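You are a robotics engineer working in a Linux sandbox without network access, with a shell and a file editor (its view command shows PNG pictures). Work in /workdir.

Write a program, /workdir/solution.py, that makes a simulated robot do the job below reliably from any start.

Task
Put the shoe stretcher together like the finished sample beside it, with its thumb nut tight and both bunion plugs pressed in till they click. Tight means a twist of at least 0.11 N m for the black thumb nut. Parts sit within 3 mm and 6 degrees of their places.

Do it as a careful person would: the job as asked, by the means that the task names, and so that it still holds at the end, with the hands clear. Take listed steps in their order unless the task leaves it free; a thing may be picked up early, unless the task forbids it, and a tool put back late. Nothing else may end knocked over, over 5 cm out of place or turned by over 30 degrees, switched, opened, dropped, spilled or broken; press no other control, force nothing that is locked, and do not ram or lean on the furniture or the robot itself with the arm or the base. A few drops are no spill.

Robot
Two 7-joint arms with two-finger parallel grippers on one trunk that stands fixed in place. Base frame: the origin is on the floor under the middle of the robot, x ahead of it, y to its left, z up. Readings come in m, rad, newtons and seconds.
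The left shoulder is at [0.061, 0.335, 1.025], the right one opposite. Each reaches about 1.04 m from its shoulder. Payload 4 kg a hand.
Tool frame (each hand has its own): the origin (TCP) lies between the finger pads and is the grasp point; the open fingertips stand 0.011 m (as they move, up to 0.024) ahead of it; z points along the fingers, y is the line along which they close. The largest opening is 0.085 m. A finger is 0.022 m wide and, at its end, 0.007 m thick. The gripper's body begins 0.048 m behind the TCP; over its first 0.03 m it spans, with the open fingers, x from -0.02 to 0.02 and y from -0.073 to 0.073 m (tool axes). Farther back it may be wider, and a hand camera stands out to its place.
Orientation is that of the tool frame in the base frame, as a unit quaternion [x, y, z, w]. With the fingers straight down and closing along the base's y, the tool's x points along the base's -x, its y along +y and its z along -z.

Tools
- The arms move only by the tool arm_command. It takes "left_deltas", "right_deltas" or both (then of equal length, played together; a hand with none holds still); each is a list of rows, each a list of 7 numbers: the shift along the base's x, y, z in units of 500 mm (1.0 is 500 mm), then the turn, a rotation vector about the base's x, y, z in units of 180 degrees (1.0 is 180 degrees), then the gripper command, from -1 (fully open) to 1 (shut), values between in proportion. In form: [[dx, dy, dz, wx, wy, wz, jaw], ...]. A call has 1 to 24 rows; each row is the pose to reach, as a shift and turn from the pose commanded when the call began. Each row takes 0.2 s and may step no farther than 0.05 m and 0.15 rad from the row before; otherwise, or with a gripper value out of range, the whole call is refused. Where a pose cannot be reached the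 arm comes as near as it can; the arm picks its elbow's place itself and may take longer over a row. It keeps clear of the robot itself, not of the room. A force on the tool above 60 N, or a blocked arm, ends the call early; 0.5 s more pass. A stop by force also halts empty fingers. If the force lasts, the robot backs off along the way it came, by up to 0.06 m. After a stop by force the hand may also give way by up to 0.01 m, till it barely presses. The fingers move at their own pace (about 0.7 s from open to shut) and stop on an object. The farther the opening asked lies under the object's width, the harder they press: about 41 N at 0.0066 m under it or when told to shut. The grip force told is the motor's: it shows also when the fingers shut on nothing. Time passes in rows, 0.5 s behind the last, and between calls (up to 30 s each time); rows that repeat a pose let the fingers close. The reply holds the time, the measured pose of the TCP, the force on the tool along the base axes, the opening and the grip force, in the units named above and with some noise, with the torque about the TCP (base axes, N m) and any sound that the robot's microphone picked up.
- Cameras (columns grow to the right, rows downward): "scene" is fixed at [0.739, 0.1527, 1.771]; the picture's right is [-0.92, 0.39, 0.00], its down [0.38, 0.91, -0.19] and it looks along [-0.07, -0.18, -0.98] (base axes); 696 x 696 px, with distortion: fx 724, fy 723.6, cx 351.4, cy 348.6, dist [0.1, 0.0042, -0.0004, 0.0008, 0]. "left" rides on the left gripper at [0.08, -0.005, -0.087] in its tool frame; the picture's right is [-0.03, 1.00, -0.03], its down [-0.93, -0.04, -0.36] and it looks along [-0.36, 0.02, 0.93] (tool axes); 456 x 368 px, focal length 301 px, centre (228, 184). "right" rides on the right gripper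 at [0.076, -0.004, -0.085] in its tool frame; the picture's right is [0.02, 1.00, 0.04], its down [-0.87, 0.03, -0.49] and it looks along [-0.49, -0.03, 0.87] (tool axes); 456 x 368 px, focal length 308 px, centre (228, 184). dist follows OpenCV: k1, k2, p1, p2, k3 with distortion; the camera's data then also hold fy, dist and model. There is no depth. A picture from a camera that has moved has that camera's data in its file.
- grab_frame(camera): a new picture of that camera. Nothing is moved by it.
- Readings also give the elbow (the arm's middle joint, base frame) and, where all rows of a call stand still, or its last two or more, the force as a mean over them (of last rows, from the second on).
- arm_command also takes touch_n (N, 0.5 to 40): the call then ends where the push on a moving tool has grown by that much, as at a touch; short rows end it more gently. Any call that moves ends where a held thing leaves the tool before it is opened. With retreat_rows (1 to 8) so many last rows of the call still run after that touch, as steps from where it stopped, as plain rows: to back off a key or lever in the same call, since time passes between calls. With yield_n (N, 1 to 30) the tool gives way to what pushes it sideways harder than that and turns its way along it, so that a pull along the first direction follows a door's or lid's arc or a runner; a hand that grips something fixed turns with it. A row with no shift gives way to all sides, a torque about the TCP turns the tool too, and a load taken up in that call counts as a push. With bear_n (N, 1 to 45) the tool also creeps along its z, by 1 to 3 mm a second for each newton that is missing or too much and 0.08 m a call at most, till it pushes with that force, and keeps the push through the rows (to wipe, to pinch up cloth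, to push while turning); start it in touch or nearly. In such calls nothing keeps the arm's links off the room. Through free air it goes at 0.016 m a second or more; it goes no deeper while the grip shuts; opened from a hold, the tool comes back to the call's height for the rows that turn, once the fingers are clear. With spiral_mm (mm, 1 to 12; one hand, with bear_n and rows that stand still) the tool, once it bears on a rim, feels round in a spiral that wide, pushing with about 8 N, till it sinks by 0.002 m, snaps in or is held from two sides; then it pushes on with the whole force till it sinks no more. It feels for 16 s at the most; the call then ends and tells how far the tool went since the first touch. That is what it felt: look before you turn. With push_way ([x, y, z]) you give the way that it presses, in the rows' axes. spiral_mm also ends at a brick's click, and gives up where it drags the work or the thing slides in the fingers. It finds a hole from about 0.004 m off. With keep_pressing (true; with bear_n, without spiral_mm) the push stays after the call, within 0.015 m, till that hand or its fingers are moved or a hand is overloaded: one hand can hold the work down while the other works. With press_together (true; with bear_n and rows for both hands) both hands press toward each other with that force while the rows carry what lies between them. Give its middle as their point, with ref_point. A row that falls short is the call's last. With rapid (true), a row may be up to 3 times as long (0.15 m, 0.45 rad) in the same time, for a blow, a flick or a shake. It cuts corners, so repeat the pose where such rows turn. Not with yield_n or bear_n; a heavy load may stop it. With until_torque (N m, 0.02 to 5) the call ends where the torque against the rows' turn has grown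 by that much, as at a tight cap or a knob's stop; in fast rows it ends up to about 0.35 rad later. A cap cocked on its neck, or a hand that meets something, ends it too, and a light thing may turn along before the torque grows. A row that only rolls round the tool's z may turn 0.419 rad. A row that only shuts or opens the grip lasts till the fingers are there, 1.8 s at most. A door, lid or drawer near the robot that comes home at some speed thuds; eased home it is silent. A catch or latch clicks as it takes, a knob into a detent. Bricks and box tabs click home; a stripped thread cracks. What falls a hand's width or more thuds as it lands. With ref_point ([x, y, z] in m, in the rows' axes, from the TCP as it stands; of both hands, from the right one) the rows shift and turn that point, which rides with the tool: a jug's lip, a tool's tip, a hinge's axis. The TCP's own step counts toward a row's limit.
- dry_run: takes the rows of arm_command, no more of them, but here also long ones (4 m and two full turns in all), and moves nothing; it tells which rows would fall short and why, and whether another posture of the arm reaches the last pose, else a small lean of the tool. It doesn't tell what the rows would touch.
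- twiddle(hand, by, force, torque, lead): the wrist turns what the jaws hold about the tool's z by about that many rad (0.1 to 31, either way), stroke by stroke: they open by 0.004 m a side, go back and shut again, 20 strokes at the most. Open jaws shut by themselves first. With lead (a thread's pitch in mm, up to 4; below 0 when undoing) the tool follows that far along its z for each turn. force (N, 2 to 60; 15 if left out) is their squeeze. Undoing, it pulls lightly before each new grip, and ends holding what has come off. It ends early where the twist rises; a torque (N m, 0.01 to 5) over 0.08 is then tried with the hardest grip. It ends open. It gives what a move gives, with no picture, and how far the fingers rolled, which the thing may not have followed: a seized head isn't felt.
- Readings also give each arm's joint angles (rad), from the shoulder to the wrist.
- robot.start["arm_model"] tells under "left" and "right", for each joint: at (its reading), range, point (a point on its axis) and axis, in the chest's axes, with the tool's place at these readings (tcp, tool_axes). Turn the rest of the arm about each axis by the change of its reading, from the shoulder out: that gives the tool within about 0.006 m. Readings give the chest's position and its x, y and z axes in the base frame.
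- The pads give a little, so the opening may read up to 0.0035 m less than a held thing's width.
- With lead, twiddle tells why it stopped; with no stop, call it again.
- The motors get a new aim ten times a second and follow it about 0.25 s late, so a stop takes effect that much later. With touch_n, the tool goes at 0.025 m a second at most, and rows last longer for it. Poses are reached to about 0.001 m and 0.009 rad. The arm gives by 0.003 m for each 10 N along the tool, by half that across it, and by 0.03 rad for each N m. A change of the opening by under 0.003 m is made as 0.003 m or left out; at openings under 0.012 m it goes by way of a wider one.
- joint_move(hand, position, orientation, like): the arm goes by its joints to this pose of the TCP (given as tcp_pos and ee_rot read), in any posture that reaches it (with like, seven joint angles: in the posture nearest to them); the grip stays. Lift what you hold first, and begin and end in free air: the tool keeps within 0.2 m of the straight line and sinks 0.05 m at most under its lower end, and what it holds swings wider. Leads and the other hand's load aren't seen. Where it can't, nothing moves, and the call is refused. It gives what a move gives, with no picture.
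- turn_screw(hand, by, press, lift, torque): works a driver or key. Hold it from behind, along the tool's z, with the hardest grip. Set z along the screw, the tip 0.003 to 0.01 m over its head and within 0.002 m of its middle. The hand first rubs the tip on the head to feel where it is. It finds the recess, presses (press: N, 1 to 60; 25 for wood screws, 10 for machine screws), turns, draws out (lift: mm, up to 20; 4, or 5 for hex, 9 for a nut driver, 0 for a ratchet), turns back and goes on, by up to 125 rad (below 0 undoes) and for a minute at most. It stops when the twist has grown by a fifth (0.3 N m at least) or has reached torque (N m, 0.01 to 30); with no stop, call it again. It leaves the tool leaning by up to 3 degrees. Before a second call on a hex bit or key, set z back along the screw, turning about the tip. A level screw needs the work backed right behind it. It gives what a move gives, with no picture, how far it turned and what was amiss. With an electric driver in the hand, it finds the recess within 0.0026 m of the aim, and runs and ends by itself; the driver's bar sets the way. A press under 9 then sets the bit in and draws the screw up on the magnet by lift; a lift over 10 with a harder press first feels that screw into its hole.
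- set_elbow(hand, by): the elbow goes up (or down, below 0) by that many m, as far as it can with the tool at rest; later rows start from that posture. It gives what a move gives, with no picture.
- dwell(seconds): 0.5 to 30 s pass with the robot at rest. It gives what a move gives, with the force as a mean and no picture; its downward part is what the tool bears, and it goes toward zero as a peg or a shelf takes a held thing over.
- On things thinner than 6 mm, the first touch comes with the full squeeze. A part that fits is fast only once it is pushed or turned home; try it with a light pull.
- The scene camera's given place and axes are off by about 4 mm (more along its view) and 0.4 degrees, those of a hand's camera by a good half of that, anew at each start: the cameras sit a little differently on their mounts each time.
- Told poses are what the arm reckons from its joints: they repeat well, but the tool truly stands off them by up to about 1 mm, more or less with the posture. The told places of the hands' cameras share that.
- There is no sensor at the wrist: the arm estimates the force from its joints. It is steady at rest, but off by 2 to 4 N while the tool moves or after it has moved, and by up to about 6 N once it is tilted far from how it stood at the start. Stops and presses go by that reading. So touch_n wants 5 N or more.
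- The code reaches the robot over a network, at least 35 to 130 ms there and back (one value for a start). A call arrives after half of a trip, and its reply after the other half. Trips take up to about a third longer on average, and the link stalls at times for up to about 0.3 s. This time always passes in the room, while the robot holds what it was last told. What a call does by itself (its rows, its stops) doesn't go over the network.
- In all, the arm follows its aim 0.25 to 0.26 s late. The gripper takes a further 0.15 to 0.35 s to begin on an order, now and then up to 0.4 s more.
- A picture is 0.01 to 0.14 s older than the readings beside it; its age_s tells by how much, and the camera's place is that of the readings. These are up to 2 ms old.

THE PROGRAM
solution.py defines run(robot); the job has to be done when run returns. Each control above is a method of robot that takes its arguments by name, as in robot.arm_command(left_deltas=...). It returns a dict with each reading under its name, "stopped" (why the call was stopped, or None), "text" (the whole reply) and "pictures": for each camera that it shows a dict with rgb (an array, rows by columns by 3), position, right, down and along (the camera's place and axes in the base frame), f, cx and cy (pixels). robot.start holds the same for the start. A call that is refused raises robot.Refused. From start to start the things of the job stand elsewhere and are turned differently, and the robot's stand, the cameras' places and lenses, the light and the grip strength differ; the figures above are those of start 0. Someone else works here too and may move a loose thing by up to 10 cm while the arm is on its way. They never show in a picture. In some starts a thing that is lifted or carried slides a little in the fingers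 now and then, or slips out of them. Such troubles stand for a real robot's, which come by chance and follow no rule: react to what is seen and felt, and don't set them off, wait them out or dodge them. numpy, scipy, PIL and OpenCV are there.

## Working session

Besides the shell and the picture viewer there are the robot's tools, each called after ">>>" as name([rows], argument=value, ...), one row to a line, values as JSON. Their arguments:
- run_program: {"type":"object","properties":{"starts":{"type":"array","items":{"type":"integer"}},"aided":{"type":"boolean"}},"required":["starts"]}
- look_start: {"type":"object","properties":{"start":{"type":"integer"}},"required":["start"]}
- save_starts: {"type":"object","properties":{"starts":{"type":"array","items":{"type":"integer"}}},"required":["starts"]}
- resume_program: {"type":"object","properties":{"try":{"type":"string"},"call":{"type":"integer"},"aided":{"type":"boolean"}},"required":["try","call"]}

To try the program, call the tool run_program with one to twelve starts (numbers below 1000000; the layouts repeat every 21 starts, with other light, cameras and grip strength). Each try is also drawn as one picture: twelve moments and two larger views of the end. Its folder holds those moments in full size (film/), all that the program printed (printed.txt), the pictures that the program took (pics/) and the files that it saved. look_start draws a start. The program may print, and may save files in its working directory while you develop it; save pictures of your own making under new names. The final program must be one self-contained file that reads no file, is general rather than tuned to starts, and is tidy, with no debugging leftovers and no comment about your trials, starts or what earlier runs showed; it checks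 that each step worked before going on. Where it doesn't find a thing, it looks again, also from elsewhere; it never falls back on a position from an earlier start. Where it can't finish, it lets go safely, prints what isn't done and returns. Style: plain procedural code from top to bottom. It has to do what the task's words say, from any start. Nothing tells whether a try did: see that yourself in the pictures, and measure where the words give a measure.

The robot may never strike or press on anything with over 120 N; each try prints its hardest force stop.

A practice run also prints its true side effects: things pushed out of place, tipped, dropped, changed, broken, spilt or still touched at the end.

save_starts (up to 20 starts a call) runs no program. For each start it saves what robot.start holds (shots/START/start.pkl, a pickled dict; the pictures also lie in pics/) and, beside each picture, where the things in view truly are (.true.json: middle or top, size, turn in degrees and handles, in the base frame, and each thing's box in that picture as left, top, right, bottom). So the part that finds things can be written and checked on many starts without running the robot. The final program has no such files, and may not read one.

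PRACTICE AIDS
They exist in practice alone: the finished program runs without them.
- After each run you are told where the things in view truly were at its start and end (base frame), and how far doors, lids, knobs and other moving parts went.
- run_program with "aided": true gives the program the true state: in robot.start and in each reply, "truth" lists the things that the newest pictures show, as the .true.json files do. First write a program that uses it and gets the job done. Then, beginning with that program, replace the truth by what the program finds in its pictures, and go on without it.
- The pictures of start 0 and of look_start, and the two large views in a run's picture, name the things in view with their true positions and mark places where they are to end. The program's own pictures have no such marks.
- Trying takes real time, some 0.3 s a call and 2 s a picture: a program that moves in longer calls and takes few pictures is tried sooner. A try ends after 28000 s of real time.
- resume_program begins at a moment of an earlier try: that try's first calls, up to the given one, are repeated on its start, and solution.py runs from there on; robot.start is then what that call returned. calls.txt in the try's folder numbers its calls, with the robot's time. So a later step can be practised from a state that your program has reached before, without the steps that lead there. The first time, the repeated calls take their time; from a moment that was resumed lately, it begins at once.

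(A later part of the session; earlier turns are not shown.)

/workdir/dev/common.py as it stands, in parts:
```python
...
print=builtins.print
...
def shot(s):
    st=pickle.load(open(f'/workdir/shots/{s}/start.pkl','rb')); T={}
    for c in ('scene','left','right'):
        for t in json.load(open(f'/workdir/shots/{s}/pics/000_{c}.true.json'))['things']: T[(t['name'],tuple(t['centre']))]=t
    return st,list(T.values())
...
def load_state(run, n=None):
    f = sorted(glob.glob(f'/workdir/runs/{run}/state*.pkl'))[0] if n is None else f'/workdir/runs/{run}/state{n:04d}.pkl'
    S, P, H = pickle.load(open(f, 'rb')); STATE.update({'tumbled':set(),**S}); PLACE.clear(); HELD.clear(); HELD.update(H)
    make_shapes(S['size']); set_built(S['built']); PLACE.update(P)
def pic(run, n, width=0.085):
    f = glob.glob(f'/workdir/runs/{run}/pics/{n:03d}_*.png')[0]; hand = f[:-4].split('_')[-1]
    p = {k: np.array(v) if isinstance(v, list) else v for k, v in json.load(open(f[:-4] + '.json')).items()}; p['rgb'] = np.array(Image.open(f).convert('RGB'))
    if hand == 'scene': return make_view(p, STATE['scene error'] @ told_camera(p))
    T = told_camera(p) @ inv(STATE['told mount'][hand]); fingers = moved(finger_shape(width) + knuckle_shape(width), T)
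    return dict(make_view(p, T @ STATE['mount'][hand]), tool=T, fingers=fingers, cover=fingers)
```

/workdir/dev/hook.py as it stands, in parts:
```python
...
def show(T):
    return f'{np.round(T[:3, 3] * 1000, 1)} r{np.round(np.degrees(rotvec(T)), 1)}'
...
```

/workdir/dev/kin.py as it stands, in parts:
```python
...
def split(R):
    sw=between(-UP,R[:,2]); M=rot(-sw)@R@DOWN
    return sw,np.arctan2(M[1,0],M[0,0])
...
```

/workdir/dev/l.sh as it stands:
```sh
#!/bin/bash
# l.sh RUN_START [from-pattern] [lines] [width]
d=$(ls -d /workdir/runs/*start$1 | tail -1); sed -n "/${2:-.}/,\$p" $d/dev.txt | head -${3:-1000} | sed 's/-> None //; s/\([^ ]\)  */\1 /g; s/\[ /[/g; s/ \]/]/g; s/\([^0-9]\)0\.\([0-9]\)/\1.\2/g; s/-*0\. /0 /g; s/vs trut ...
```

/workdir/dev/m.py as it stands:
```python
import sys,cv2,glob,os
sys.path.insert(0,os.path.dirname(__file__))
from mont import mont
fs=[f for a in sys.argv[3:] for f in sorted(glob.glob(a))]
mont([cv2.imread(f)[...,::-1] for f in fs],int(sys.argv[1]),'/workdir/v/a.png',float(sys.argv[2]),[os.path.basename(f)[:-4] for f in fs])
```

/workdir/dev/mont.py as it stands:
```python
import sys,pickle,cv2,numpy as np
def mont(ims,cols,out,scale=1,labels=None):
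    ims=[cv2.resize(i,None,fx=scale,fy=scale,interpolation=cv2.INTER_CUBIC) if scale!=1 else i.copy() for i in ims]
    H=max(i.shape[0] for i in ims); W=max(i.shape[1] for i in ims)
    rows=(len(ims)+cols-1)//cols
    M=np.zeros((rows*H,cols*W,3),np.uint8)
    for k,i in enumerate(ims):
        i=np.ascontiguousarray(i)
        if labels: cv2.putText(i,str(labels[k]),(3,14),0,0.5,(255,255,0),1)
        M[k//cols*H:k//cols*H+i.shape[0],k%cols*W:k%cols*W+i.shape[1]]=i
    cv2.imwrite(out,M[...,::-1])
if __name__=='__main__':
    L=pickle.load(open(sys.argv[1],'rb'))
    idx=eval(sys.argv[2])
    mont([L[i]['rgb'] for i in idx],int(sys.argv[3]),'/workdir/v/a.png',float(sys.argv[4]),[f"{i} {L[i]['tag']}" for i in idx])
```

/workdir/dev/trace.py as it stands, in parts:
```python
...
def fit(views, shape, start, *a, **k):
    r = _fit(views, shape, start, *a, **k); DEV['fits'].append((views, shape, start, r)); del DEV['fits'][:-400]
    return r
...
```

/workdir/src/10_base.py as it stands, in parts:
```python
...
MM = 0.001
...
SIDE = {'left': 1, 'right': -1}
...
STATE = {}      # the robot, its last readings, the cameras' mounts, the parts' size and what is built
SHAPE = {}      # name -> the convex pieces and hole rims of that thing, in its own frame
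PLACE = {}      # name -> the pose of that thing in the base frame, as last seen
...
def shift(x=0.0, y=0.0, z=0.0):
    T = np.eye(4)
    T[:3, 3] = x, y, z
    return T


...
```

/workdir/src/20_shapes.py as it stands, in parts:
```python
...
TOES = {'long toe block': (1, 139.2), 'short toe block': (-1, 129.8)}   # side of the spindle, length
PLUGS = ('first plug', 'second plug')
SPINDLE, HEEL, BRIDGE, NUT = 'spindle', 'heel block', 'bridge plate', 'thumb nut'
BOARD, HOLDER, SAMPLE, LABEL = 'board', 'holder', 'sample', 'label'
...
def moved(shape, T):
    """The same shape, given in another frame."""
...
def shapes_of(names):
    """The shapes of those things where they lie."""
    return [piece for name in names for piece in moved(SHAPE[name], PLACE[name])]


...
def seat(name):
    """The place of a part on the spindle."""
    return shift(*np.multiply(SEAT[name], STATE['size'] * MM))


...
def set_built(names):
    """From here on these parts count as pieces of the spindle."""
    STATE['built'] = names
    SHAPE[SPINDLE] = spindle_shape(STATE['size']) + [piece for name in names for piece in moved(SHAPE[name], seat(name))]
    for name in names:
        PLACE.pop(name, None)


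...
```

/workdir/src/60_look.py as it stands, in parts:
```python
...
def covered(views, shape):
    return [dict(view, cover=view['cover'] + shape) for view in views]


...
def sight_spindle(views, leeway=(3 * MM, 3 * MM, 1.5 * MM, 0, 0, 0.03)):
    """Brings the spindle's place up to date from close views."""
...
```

```bash
cd /workdir && dev/l.sh 8 'fit_part(short' 52 135 | grep -v -E "^ *(take share|inspect|lower 10N|lower 8N)"
```

```text
fit_part(short) #94 t=164.5
  measure(short) -> ([749.6 -178.2 737.] r[0 0 -166.], .8616, 1) share .87 moved [4.3 -2. 2.] r[.1 -.4 -.3] T [1.2 -1.2 1.2] o017
 take(right, short, G<[-8.5 -10.1 39.1] r[0 -162.8 -0.] c.7 o55>) #102 t=177.8
 put_on(right, [56.2 -14.6 2.8] r[0 0 0.]) #113 t=197.2
  check_hold(right) share .98 moved [.4 -.6 .8] r[-.2 -1. -.5] T [-1. -.9 .1] o019
  check_hold(right) share .90 moved [.1 0 0.] r[0 -.1 -0.] T [.1 -1.6 1.5] o020
  sight_spindle() share .72 moved [-1.8 -3.8 1.] r[0 0 .7] T [0 -1.5 1.1] o021
  check_hold(right) share .94 moved [-1.2 0 -.8] r[-.2 4. .4] T [.2 -1.4 6.6] o022
  sight_spindle() share .85 moved [0 -.2 0.] r[0 0 -.1] T [-.1 -1.6 1.1] o023
  lower 7N -> True left [-.4 -.1 22.8] dF [-2.1 4.5 -15.8] #128
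  check_hold(right) share .59 moved [-1.2 -.2 -1.2] r[.5 1.9 .4] T [.7 -.5 7.8] o024
  sight_spindle() share .77 moved [-.1 .4 0.] r[0 0 -.1] T [.3 -1.3 1.1] o025
  lower 7N -> True left [.2 -.8 21.8] dF [.8 -.7 1.2] #135
  check_hold(right) share .62 moved [-1.1 .1 -.4] r[.1 1.4 -.1] T [-.2 .9 7.2] o026
  sight_spindle() share .64 moved [-.3 .9 0.] r[0 0 .1] T [0 -1.8 1.1] o027
  lower 7N -> True left [.6 -.1 22.] dF [-.3 .3 -.1] #142
  check_hold(right) share .56 moved [-.6 -.1 .2] r[-.2 .5 -.2] T [-.1 .9 8.3] o028
  sight_spindle() share .75 moved [.3 .4 0.] r[0 0 .1] T [.4 -1.9 1.1] o029
  lower 7N -> True left [.5 -.1 22.3] dF [-.5 -1.1 1.5] #149
  check_hold(right) share .57 moved [-.5 .1 0.] r[.1 .6 0.] T [.3 1.1 8.2] o030
  sight_spindle() share .69 moved [0 0 0.] r[0 0 .1] T [.3 -1.9 1.1] o031
  lower 7N -> True left [.1 .7 22.7] dF [-.4 -.1 1.3] #156
  check_hold(right) share .56 moved [.7 -.1 .4] r[0 -.8 -.1] T [0 .2 8.] o032
  sight_spindle() share .65 moved [.2 .4 0.] r[0 0 .1] T [.6 -1.9 1.1] o033
  lower 7N -> True left [.3 .4 22.7] dF [-.5 -.5 .8] #163
 put_on -> RAISED
fit_part -> RAISED
short: the short toe does not go on
clear_hands() #164 t=253.9
 plan_stopover(short, [0 0 0.] r[0 0 0.], [749.6 -178.2 737.] r[0 0 -166.]) -> (right, G<[-9.8 -9.3 39.4] r[-.1 -169.1 0.] c.0 o0>, [74
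 lay_down(right, [740.9 -181.1 735.3] r[0 0 -148.]) #164 t=253.9
  lower 6N -> False left [1. .1 2.] dF [.1 .4 4.3] #167
fit_part(short) #171 t=271.9
  measure(short) -> ([743.1 -182.5 737.] r[0 0 -148.1], .8777, 1) share .88 moved [-.1 .2 -.3] r[0 0 .2] T [.7 -1.1 1.] o034
 plan_stopover(short, [0 0 0.] r[0 0 0.], [743.1 -182.5 737.] r[0 0 -148.1]) -> (right, G<[-8.5 -10.1 30.] r[0 -162.8 -0.] c.5 o55>, [6
 take(right, short, G<[-8.5 -10.1 30.] r[0 -162.8 -0.] c.5 o55>) #179 t=280.9
 lay_down(right, [631.3 -124.5 735.3] r[0 0 -58.]) #193 t=303.2
  lower 6N -> True left [.4 0 4.4] dF [-.2 -.2 1.3] #196
fit_part -> False
fit_part(short) #199 t=315.4
  measure(short) -> ([632.5 -124.2 737.3] r[0 0 -57.9], .9059, 1) share .94 moved [.5 .9 .2] r[-.3 -.7 .2] T [2.2 -.7 1.3] o036
```

```bash
cd /workdir && dev/l.sh 5 'fit_part(first' 50 135 | grep -v -E "^ *(take share|inspect|lower 10N|lower 8N)"; grep -h "AT TOUCH" -A3 runs/021_start{18,25}/dev.txt | grep -E "AT TOUCH|off_seat ->" | cut -c1-90
```

```text
fit_part(first plug) #422 t=882.0
  measure(first plug) -> ([563.1 -176.4 731.7] r[-128.7 .2 125.5], .4146, 1) share .41 moved [3. 2. 7.4] r[-.9 1.4 -.1] T [1.1 4.7 2.7]
  measure(first plug) -> ([560.2 -182. 730.1] r[-81.7 59. 81.1], .9013, 1) share .90 moved [1.7 -1. -.8] r[-2.6 -.5 -1.2] T [.3 2. 1.1]
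 take(right, first plug, G<[18.6 0 12.8] r[0 -114.1 -0.] c.4 o33>) #431 t=896.9
 put_on(right, [57.1 21.9 30.] r[0 0 0.]) #445 t=919.0
  check_hold(right) share .89 moved [-.2 .1 0.] r[0 0 -0.] T [1.3 1.2 .9] o079
  check_hold(right) share .98 moved [0 0 .1] r[0 -.1 0.] T [.6 .3 .7] o080
  sight_spindle() share .72 moved [2.2 3.7 -1.5] r[0 0 -.5] T [1.1 .7 .5] o081
  check_hold(right) share .86 moved [0 0 .1] r[0 0 0.] T [1.5 .2 .7] o082
  sight_spindle() share .79 moved [-.4 0 -0.] r[0 0 -0.] T [1.2 1.1 .5] o083
  lower 12N -> True left [-.5 -.6 21.6] dF [.5 1.4 .1] #462
  check_hold(right) share .83 moved [0 0 0.] r[0 0 -0.] T [1.6 -.1 1.5] o084
  sight_spindle() share .77 moved [-.5 0 -0.] r[0 0 .1] T [1.2 1.6 .5] o085
  lower 12N -> True left [.3 -.3 21.7] dF [.5 -1.2 .1] #469
  check_hold(right) share .86 moved [0 0 .1] r[0 0 0.] T [1.2 -.5 .7] o086
  sight_spindle() share .74 moved [-.2 .1 -0.] r[0 0 .1] T [1.2 .8 .5] o087
  lower 12N -> True left [.3 -.2 21.9] dF [.1 -.1 -.1] #476
  check_hold(right) share .84 moved [0 0 .1] r[0 0 0.] T [.7 -.4 1.3] o088
  sight_spindle() share .79 moved [.8 .7 -0.] r[0 0 .2] T [1.7 1. .5] o089
  lower 12N -> True left [0 -.9 22.1] dF [1.1 -.2 .9] #483
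  check_hold(right) share .85 moved [0 0 .2] r[0 -.1 0.] T [1.4 .6 .8] o090
  sight_spindle() share .81 moved [.1 .4 -0.] r[0 0 .3] T [.9 .8 .5] o091
  lower 12N -> True left [-.5 .1 22.] dF [-.6 1. -2.] #490
  check_hold(right) share .83 moved [.1 0 .1] r[0 -.1 -0.] T [1.1 .2 .7] o092
  sight_spindle() share .71 moved [1.3 3.3 -0.] r[0 0 1.2] T [.7 1.3 .5] o093
  lower 12N -> True left [.5 -.5 22.2] dF [.6 .3 -2.3] #497
 put_on -> RAISED
fit_part -> RAISED
first plug: the first plug does not go on
clear_hands() #498 t=976.0
 plan_stopover(first plug, [0 0 0.] r[0 90 0.], [560.2 -182. 730.1] r[-81.3 60 82.]) -> (right, G<[19.1 0 11.5] r[-.2 -113.6 .1] c.0 o0
 lay_down(right, [605.7 -185.1 731.8] r[-47.5 -80.6 -47.5]) #498 t=976.0
  lower 6N -> False left [-.2 .3 1.4] dF [-1.4 1. 4.6] #501
fit_part(first plug) #505 t=992.7
  measure(first plug) -> ([606. -185.3 730.1] r[-47.4 -81.6 -48.6], .8694, 1) share .87 moved [-.1 .1 -.6] r[-.5 -.5 -1.1] T [1.5 2.4 1
 take(right, first plug, G<[18.7 0 11.5] r[0 -104.9 -0.] c.3 o33>) #514 t=1002.5
 put_on(right, [57.1 21.9 30.] r[0 0 -15.]) #528 t=1022.2
  check_hold(right) share .90 moved [-.8 .1 .5] r[0 .2 -0.] T [.8 2. 1.4] o096
  check_hold(right) share .96 moved [-.1 0 .1] r[0 0 -0.] T [1.8 -1.3 2.4] o097
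  sight_spindle() share .74 moved [-1.8 -1.3 .3] r[0 0 .3] T [2.6 .6 .8] o098
   AT TOUCH [0.3 0.2 9.1] r[ 0.3  0.2 -0.2] slid [-1.   0.2  6.7]
 off_seat -> [-0.9 -0.1  6.8] r[-1.4 -3.   0.4] share 0.57 moved [ 2.2 -2.8  1.4] r[ 0.   
   AT TOUCH [ 0.9 -0.6  8.2] r[ 0.4  0.2 -0.4] slid [-0.  -0.6  6.7]
 off_seat -> [-0.1 -0.4  6.6] r[ 1.  -0.8 -0.6] share 0.77 moved [2.4 3.6 1.3] r[-0.  -0. 
   AT TOUCH [-0.3  0.1  5.1] r[  0.1   0.7 -14.5] slid [ 0.5 -0.1  6.7]
 off_seat -> [-0.4  0.2  4.5] r[-0.7 -0.8 -0.5] share 0.72 moved [-3.1  2.5  0.6] r[-0.   
   AT TOUCH [ 0.1 -0.1  5.5] r[   0.1    0.4 -104.8] slid [-0.1 -0.9  6.7]
 off_seat -> [ 0.1 -0.   5.3] r[-0.3  1.  -0.1] share 0.74 moved [ 2.6 -3.1  0.1] r[-0.  0
```

```bash
cd /workdir && dev/l.sh 5 'o098' 34 135 | grep -v -E "^ *(take share|inspect|lower 10N|check_hold)"; dev/l.sh 8 'o036' 60 135 | grep -v -E "^ *(take share|inspect|lower 10N|lower 8N|fit_part ->)" | head -36; python3 dev/m.py 3 0.55 runs/021_start8/o020* runs/021_start8/o022* runs/021_start8/o026*
```

```text
  sight_spindle() share .74 moved [-1.8 -1.3 .3] r[0 0 .3] T [2.6 .6 .8] o098
  sight_spindle() share .81 moved [-.3 -.2 0.] r[0 0 -0.] T [2.3 .9 .8] o100
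  lower 12N -> True left [0 -.1 22.] dF [.9 .4 2.4] #540
  sight_spindle() share .78 moved [.2 .2 -0.] r[0 0 -0.] T [2.5 .7 .8] o102
  lower 12N -> True left [-.2 -.6 19.6] dF [.6 -.6 .3] #547
  sight_spindle() share .77 moved [-.4 .7 -0.] r[0 0 .3] T [2. 1.1 .8] o104
   AT TOUCH [1. -.3 7.8] r[.4 .3 -15.4] slid [.2 -.1 6.7]
 off_seat(first plug) #550 t=1049.9
  sight_spindle() share .63 moved [-2.4 -2.9 1.7] r[0 0 .6] T [.6 -.3 2.5] o105
 off_seat -> [-.8 -.1 5.] r[.3 .5 0.] share .63 moved [-2.4 -2.9 1.7] r[0 0 .6] T [-17.6 57. -34.4] o106
 press_home(first plug, [-.8 -.1 5.] r[.3 .5 0.]) #559 t=1065.5
  slide_spindle(first plug) #559 t=1065.5
   plan_slide(first plug) -> (right, G<[-42.5 0 34.7] r[0 -148.5 -0.] c.8 o26>, .)
   take(right, spindle, G<[-42.5 0 34.7] r[0 -148.5 -0.] c.8 o26>) #559 t=1065.5
    lower 8N -> False left [.3 1.1 1.5] dF [-2.5 .7 2.7] #573
   take -> RAISED share .60 moved [.4 .6 -.2] r[0 0 .1] T [1.1 .3 2.3] o107
  slide_spindle -> RAISED
 press_home -> RAISED
fit_part -> RAISED
first plug: the fingers missed the spindle
clear_hands() #574 t=1095.0
fit_part(first plug) #578 t=1104.1
 off_seat(first plug) #578 t=1104.1
  sight_spindle() share .56 moved [3. 3.2 .7] r[0 0 .1] T [1.2 .1 3.2] o108
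 off_seat -> [-.8 -.1 4.4] r[.7 .4 -.2] share .56 moved [3. 3.2 .7] r[0 0 .1] T [-17. 57.5 -33.7] o109
 press_home(first plug, [-.8 -.1 4.4] r[.7 .4 -.2]) #587 t=1119.5
  slide_spindle(first plug) #587 t=1119.5
   plan_slide(first plug) -> (right, G<[-42.5 0 34.7] r[0 -148.5 -0.] c.8 o26>, .)
   take(right, spindle, G<[-42.5 0 34.7] r[0 -148.5 -0.] c.8 o26>) #587 t=1119.5
    lower 8N -> False left [-.4 .2 .2] dF [-1.2 -.9 2.6] #601
  measure(short) -> ([632.5 -124.2 737.3] r[0 0 -57.9], .9059, 1) share .94 moved [.5 .9 .2] r[-.3 -.7 .2] T [2.2 -.7 1.3] o036
 take(left, short, G<[-7.7 -10.1 39.1] r[178. 0 26.9] c.7 o55>) #209 t=328.7
 put_on(left, [56.2 -14.6 2.8] r[0 0 0.]) #225 t=356.0
  check_hold(left) share .96 moved [.1 -.4 -.1] r[-.2 -.3 0.] T [.8 .9 -.3] o038
  check_hold(left) share .85 moved [0 -.1 -.1] r[-.1 -.1 0.] T [.7 .5 .3] o039
  sight_spindle() share .87 moved [.6 3.9 -.1] r[0 0 -.6] T [1.7 .5 1.] o040
  check_hold(left) share .94 moved [-.7 -.1 -.4] r[-.2 1.9 0.] T [-.1 .8 3.3] o041
  sight_spindle() share .92 moved [-.1 0 -0.] r[0 0 -0.] T [1.7 .6 1.] o042
  lower 7N -> True left [.6 -.4 24.1] dF [-.1 1.9 -15.5] #241
  check_hold(left) share .74 moved [-2.4 -.1 -1.1] r[.9 2.9 1.] T [-.6 1.7 7.6] o043
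  sight_spindle() share .92 moved [-.1 .1 0.] r[0 0 -0.] T [.8 .7 1.] o044
  lower 7N -> True left [.5 -2.7 19.2] dF [-.3 2.3 -1.4] #248
  check_hold(left) share .61 moved [-2.4 .4 -.3] r[1. 11.9 -.2] T [-.4 1. 13.9] o045
  sight_spindle() share .53 moved [-2.3 1.7 0.] r[0 0 -0.] T [-.4 -.5 4.] o046
  lower 7N -> True left [-.1 .9 23.1] dF [-2.1 2. -2.3] #255
  check_hold(left) share .44 moved [-2.6 .2 .4] r[.4 9.8 -.7] T [.6 0 11.1] o047
  sight_spindle() share .78 moved [-3.5 3. -0.] r[0 0 .3] T [2.8 .6 1.] o048
  lower 7N -> True left [.5 -.2 17.6] dF [0 1.3 .4] #260
 off_seat(short) #262 t=399.0
  sight_spindle() share .66 moved [2.7 3.3 -.4] r[0 0 1.6] T [.1 -.8 .7] o049
 off_seat -> [-.2 -.8 12.6] r[.4 -4.8 1.6] share .66 moved [2.7 3.3 -.4] r[0 0 1.6] T [-4.7 57.1 -5.3] o050
 press_home(short, [-.2 -.8 12.6] r[.4 -4.8 1.6]) #271 t=414.6
  slide_spindle(short) #271 t=414.6
   plan_slide(short) -> (left, G<[-70.9 0 35.6] r[178. 0 26.9] c.3 o26>, .)
   take(left, spindle, G<[-70.9 0 35.6] r[178. 0 26.9] c.3 o26>) #271 t=414.6
 press_home -> RAISED
short: the short toe was out of reach
clear_hands() #287 t=450.6
fit_part(short) #289 t=456.3
 forget_moved() -short
short: the short toe is nowhere to be seen
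clear_hands() #317 t=509.3
fit_part(short) #318 t=513.5
 note_missing((spindle, short)) +short toe [619. 189.]
  measure(spindle) -> ([621.7 245.8 735.3] r[0 .2 -77.9], .7151, 1) share .72 moved [.9 1.9 .6] r[0 0 .2] T [1.9 -.9 -.5] o052
  measure(spindle) -> ([621.6 245.8 735.6] r[0 0 -78.], .7219, 1) share .72 moved [6.9 -1.6 .3] r[0 0 -.3] T [1.7 -.8 -.4] o053
```

View /workdir/v/a.png

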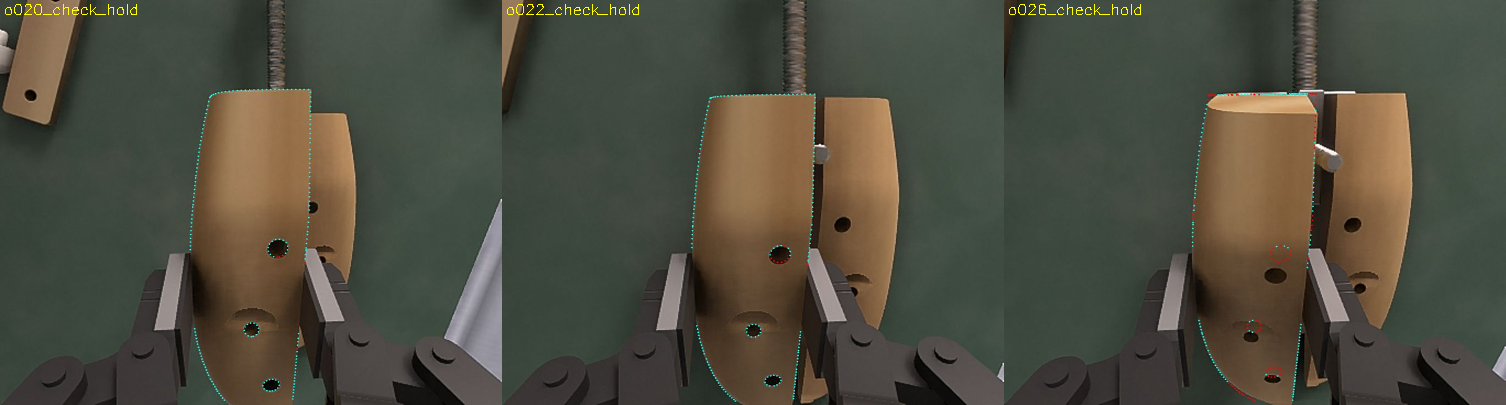

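```bash
cd /workdir && cat > /tmp/a.py <<'E'
exec(open('dev/common.py').read())
for s in (18,25,5,8):
    load_state(f'021_start{s}'); tr=shot(s)[1]; t=[t for t in tr if 'spindle' in t['name']][0]; b=[t['size'][0] for t in tr if 'board' in t['name']]
    print(s,round(STATE['size'],4),t['size'][0]/.315,b,round(PLACE[BOARD][2,3],4),t['foot_top_z'],[show(inv(STATE['told mount'][h])@STATE['mount'][h]) for h in SIDE])
E
python3 /tmp/a.py; python3 dev/m.py 1 0.55 runs/021_start5/o106* runs/021_start5/o109*
```

```text
18 1.0179 1.0222222222222221 [0.761] 0.7343 [0.733, 0.798] ['[3.4 2.9 0.5] r[-0.1 -0.   0.1]', '[ 2.4 -1.1  4.1] r[ 0.1  0.  -0.1]']
25 1.006 1.0095238095238095 [0.751] 0.7256 [0.725, 0.79] ['[-0.6  0.6  0. ] r[ 0.  -0.1 -0.1]', '[-1.6 -1.   4.1] r[-0.  0. -0.]']
5 0.9923 0.9936507936507937 [0.739] 0.7241 [0.721, 0.785] ['[-0.4 -2.4  3.7] r[ 0. -0.  0.]', '[ 0.2  0.3 -1.2] r[0.  0.  0.2]']
8 1.0117 1.0095238095238095 [0.751] 0.7353 [0.736, 0.8] ['[ 1.5  1.  -1.3] r[-0.  0. -0.]', '[-0.7  0.2 -3.6] r[0. 0. 0.]']
```

View /workdir/v/a.png

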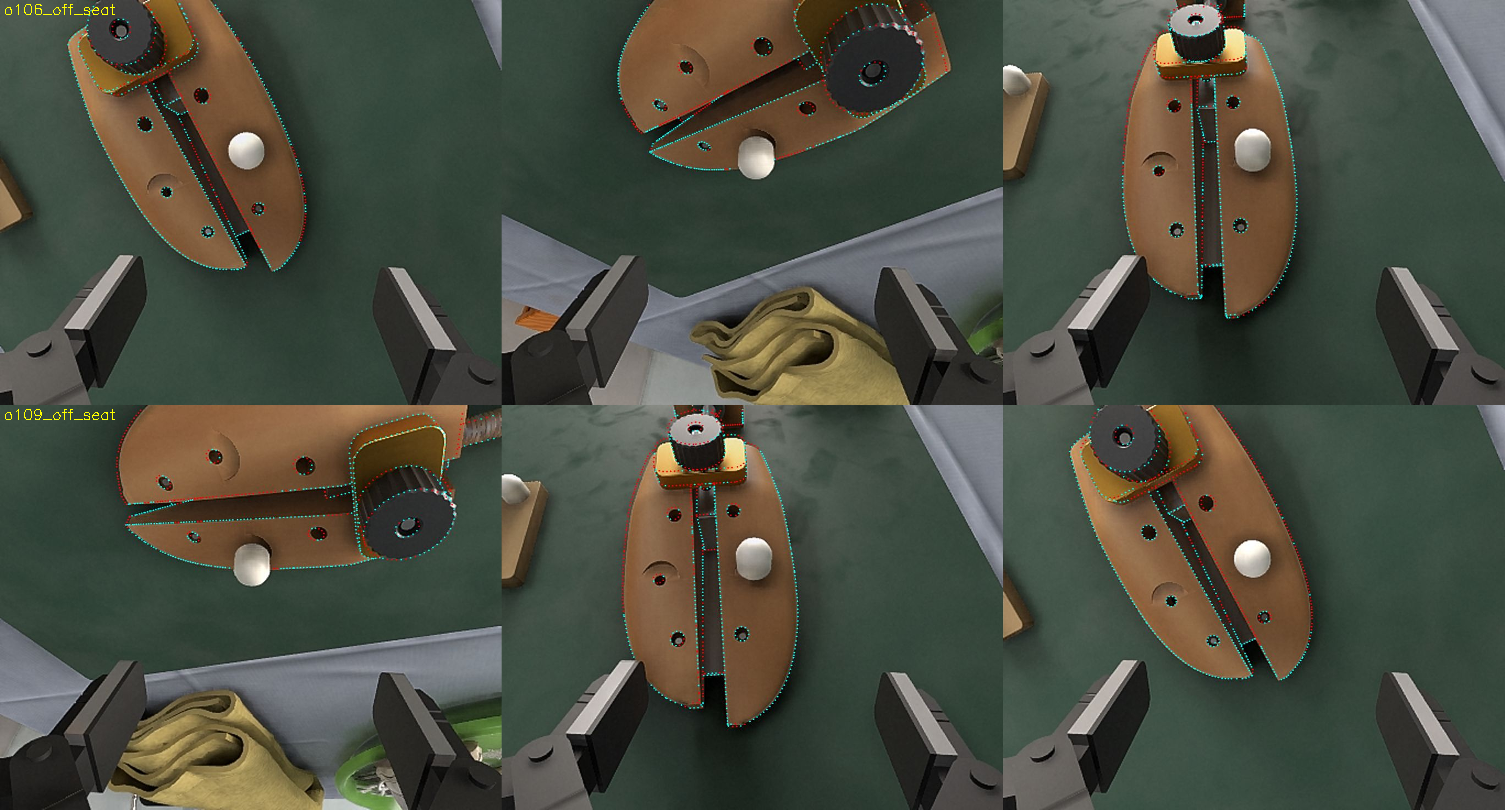

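```bash
cd /workdir && cat >> dev/common.py <<'E'
import re
def pics_between(run, a, b):
    grabs = [int(l.split()[0]) for l in open(f'/workdir/runs/{run}/calls.txt') if 'grab_frame' in l]
    files = [int(f.split('/')[-1].split('_')[0]) for f in glob.glob(f'/workdir/runs/{run}/pics/*.png')]
    return [f for c, f in zip(grabs, sorted(n for n in files if n)) if a < c <= b]
def state_before(run, c):
    load_state(run, max(n for n in (int(f[-8:-4]) for f in glob.glob(f'/workdir/runs/{run}/state*.pkl')) if n <= c))
E
cat > /tmp/a.py <<'E'
exec(open('dev/common.py').read())
for run in ('021_start18','021_start25','021_start5'):
    txt=open(f'runs/{run}/dev.txt').read()
    for m in re.finditer(r'AT TOUCH \[([^]]*)\].*\n off_seat\((\w+ plug)\) #(\d+)',txt):
        a=int(re.findall(r'put_on\(.*\) #(\d+)',txt[:m.start()])[-1]); b=int(m[3]); name=m[2]; P=np.array(m[1].split(),float)*MM
        state_before(run,a); PLACE.pop(name,None); ids=pics_between(run,a,b); V=[pic(run,n,.015) for n in ids]
        def cov():
            Pl=inv(V[-1]['tool'])@PLACE[SPINDLE]@seat(name)@shift(*P)
            for v in V: v['cover']=v['fingers']+moved(SHAPE[name],v['tool']@Pl)
            return Pl
        cov(); sight_spindle(V[1:4]); S3=PLACE[SPINDLE]
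        for v in V[4:]: sight_spindle([v],[2*MM,2*MM,0,0,0,.005])
        hold=cov(); W=PLACE[SPINDLE]@seat(name)@shift(*P)
        toe=list(TOES)[PLUGS.index(name)]; built=STATE['built']; set_built([p for p in built if p!=toe]); rest=shapes_of([SPINDLE])
        T,sh,*_=fit(covered(V[1:5],rest),SHAPE[toe],S3@seat(toe),[2*MM]*3+[0,0,.02],(4,3,2,1.5,1,1))
        Tg,shg,g,_=fit(covered(V[1:5],rest),SHAPE[toe],T,[2*MM]*3+[0,0,.02],(4,3,2,1.5,1,1),growth=.02)
        out=[]
        for X in (T,Tg):
            T1,sh1,*_=fit(covered(V[-1:],rest),SHAPE[toe],X,[2*MM,2*MM,0,0,0,.02]); H=T1@inv(seat(toe))@seat(name); out.append(np.round((inv(H)@W)[:3,3]*1000,1))
        F=[fit([dict(v,cover=v['fingers'])],SHAPE[name],v['tool']@hold,[5*MM]*3+[.01]*3)[0] for v in V[:4]]
        print(run,name[:3],P*1000,'toe',out,round(sh,2),round(g,4),'plug free dz',[round(float((f-v['tool']@hold)[2,3])*1000,1) for f,v in zip(F,V)])
E
python3 /tmp/a.py
```

```text
021_start18 fir [0.3 0.2 9.1] toe [array([-0.4, -0. ,  7.9]), array([-0.1,  0.1,  8.2])] 0.97 1.0036 plug free dz [-0.0, 0.5, 0.2, 0.5]
021_start18 sec [ 0.9 -0.6  8.2] toe [array([0.7, 0. , 8.1]), array([ 0.9, -0. ,  8.3])] 0.95 1.0029 plug free dz [0.1, 0.1, 0.3, 0.4]
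021_start25 fir [-0.3  0.1  5.1] toe [array([0.2, 0.1, 4.8]), array([0.4, 0.1, 5.1])] 0.95 1.0027 plug free dz [-0.2, -0.1, -0.2, -0.5]
021_start25 sec [ 0.1 -0.1  5.5] toe [array([0.3, 0.4, 5.1]), array([0.3, 0.7, 4.6])] 0.88 0.9964 plug free dz [0.1, -0.3, 0.2, 0.4]
021_start5 fir [ 1.  -0.3  7.8] toe [array([-0.2,  0. ,  6. ]), array([-0.6,  0. ,  5.5])] 0.87 0.999 plug free dz [-0.5, -0.1, -0.2, -0.1]
```

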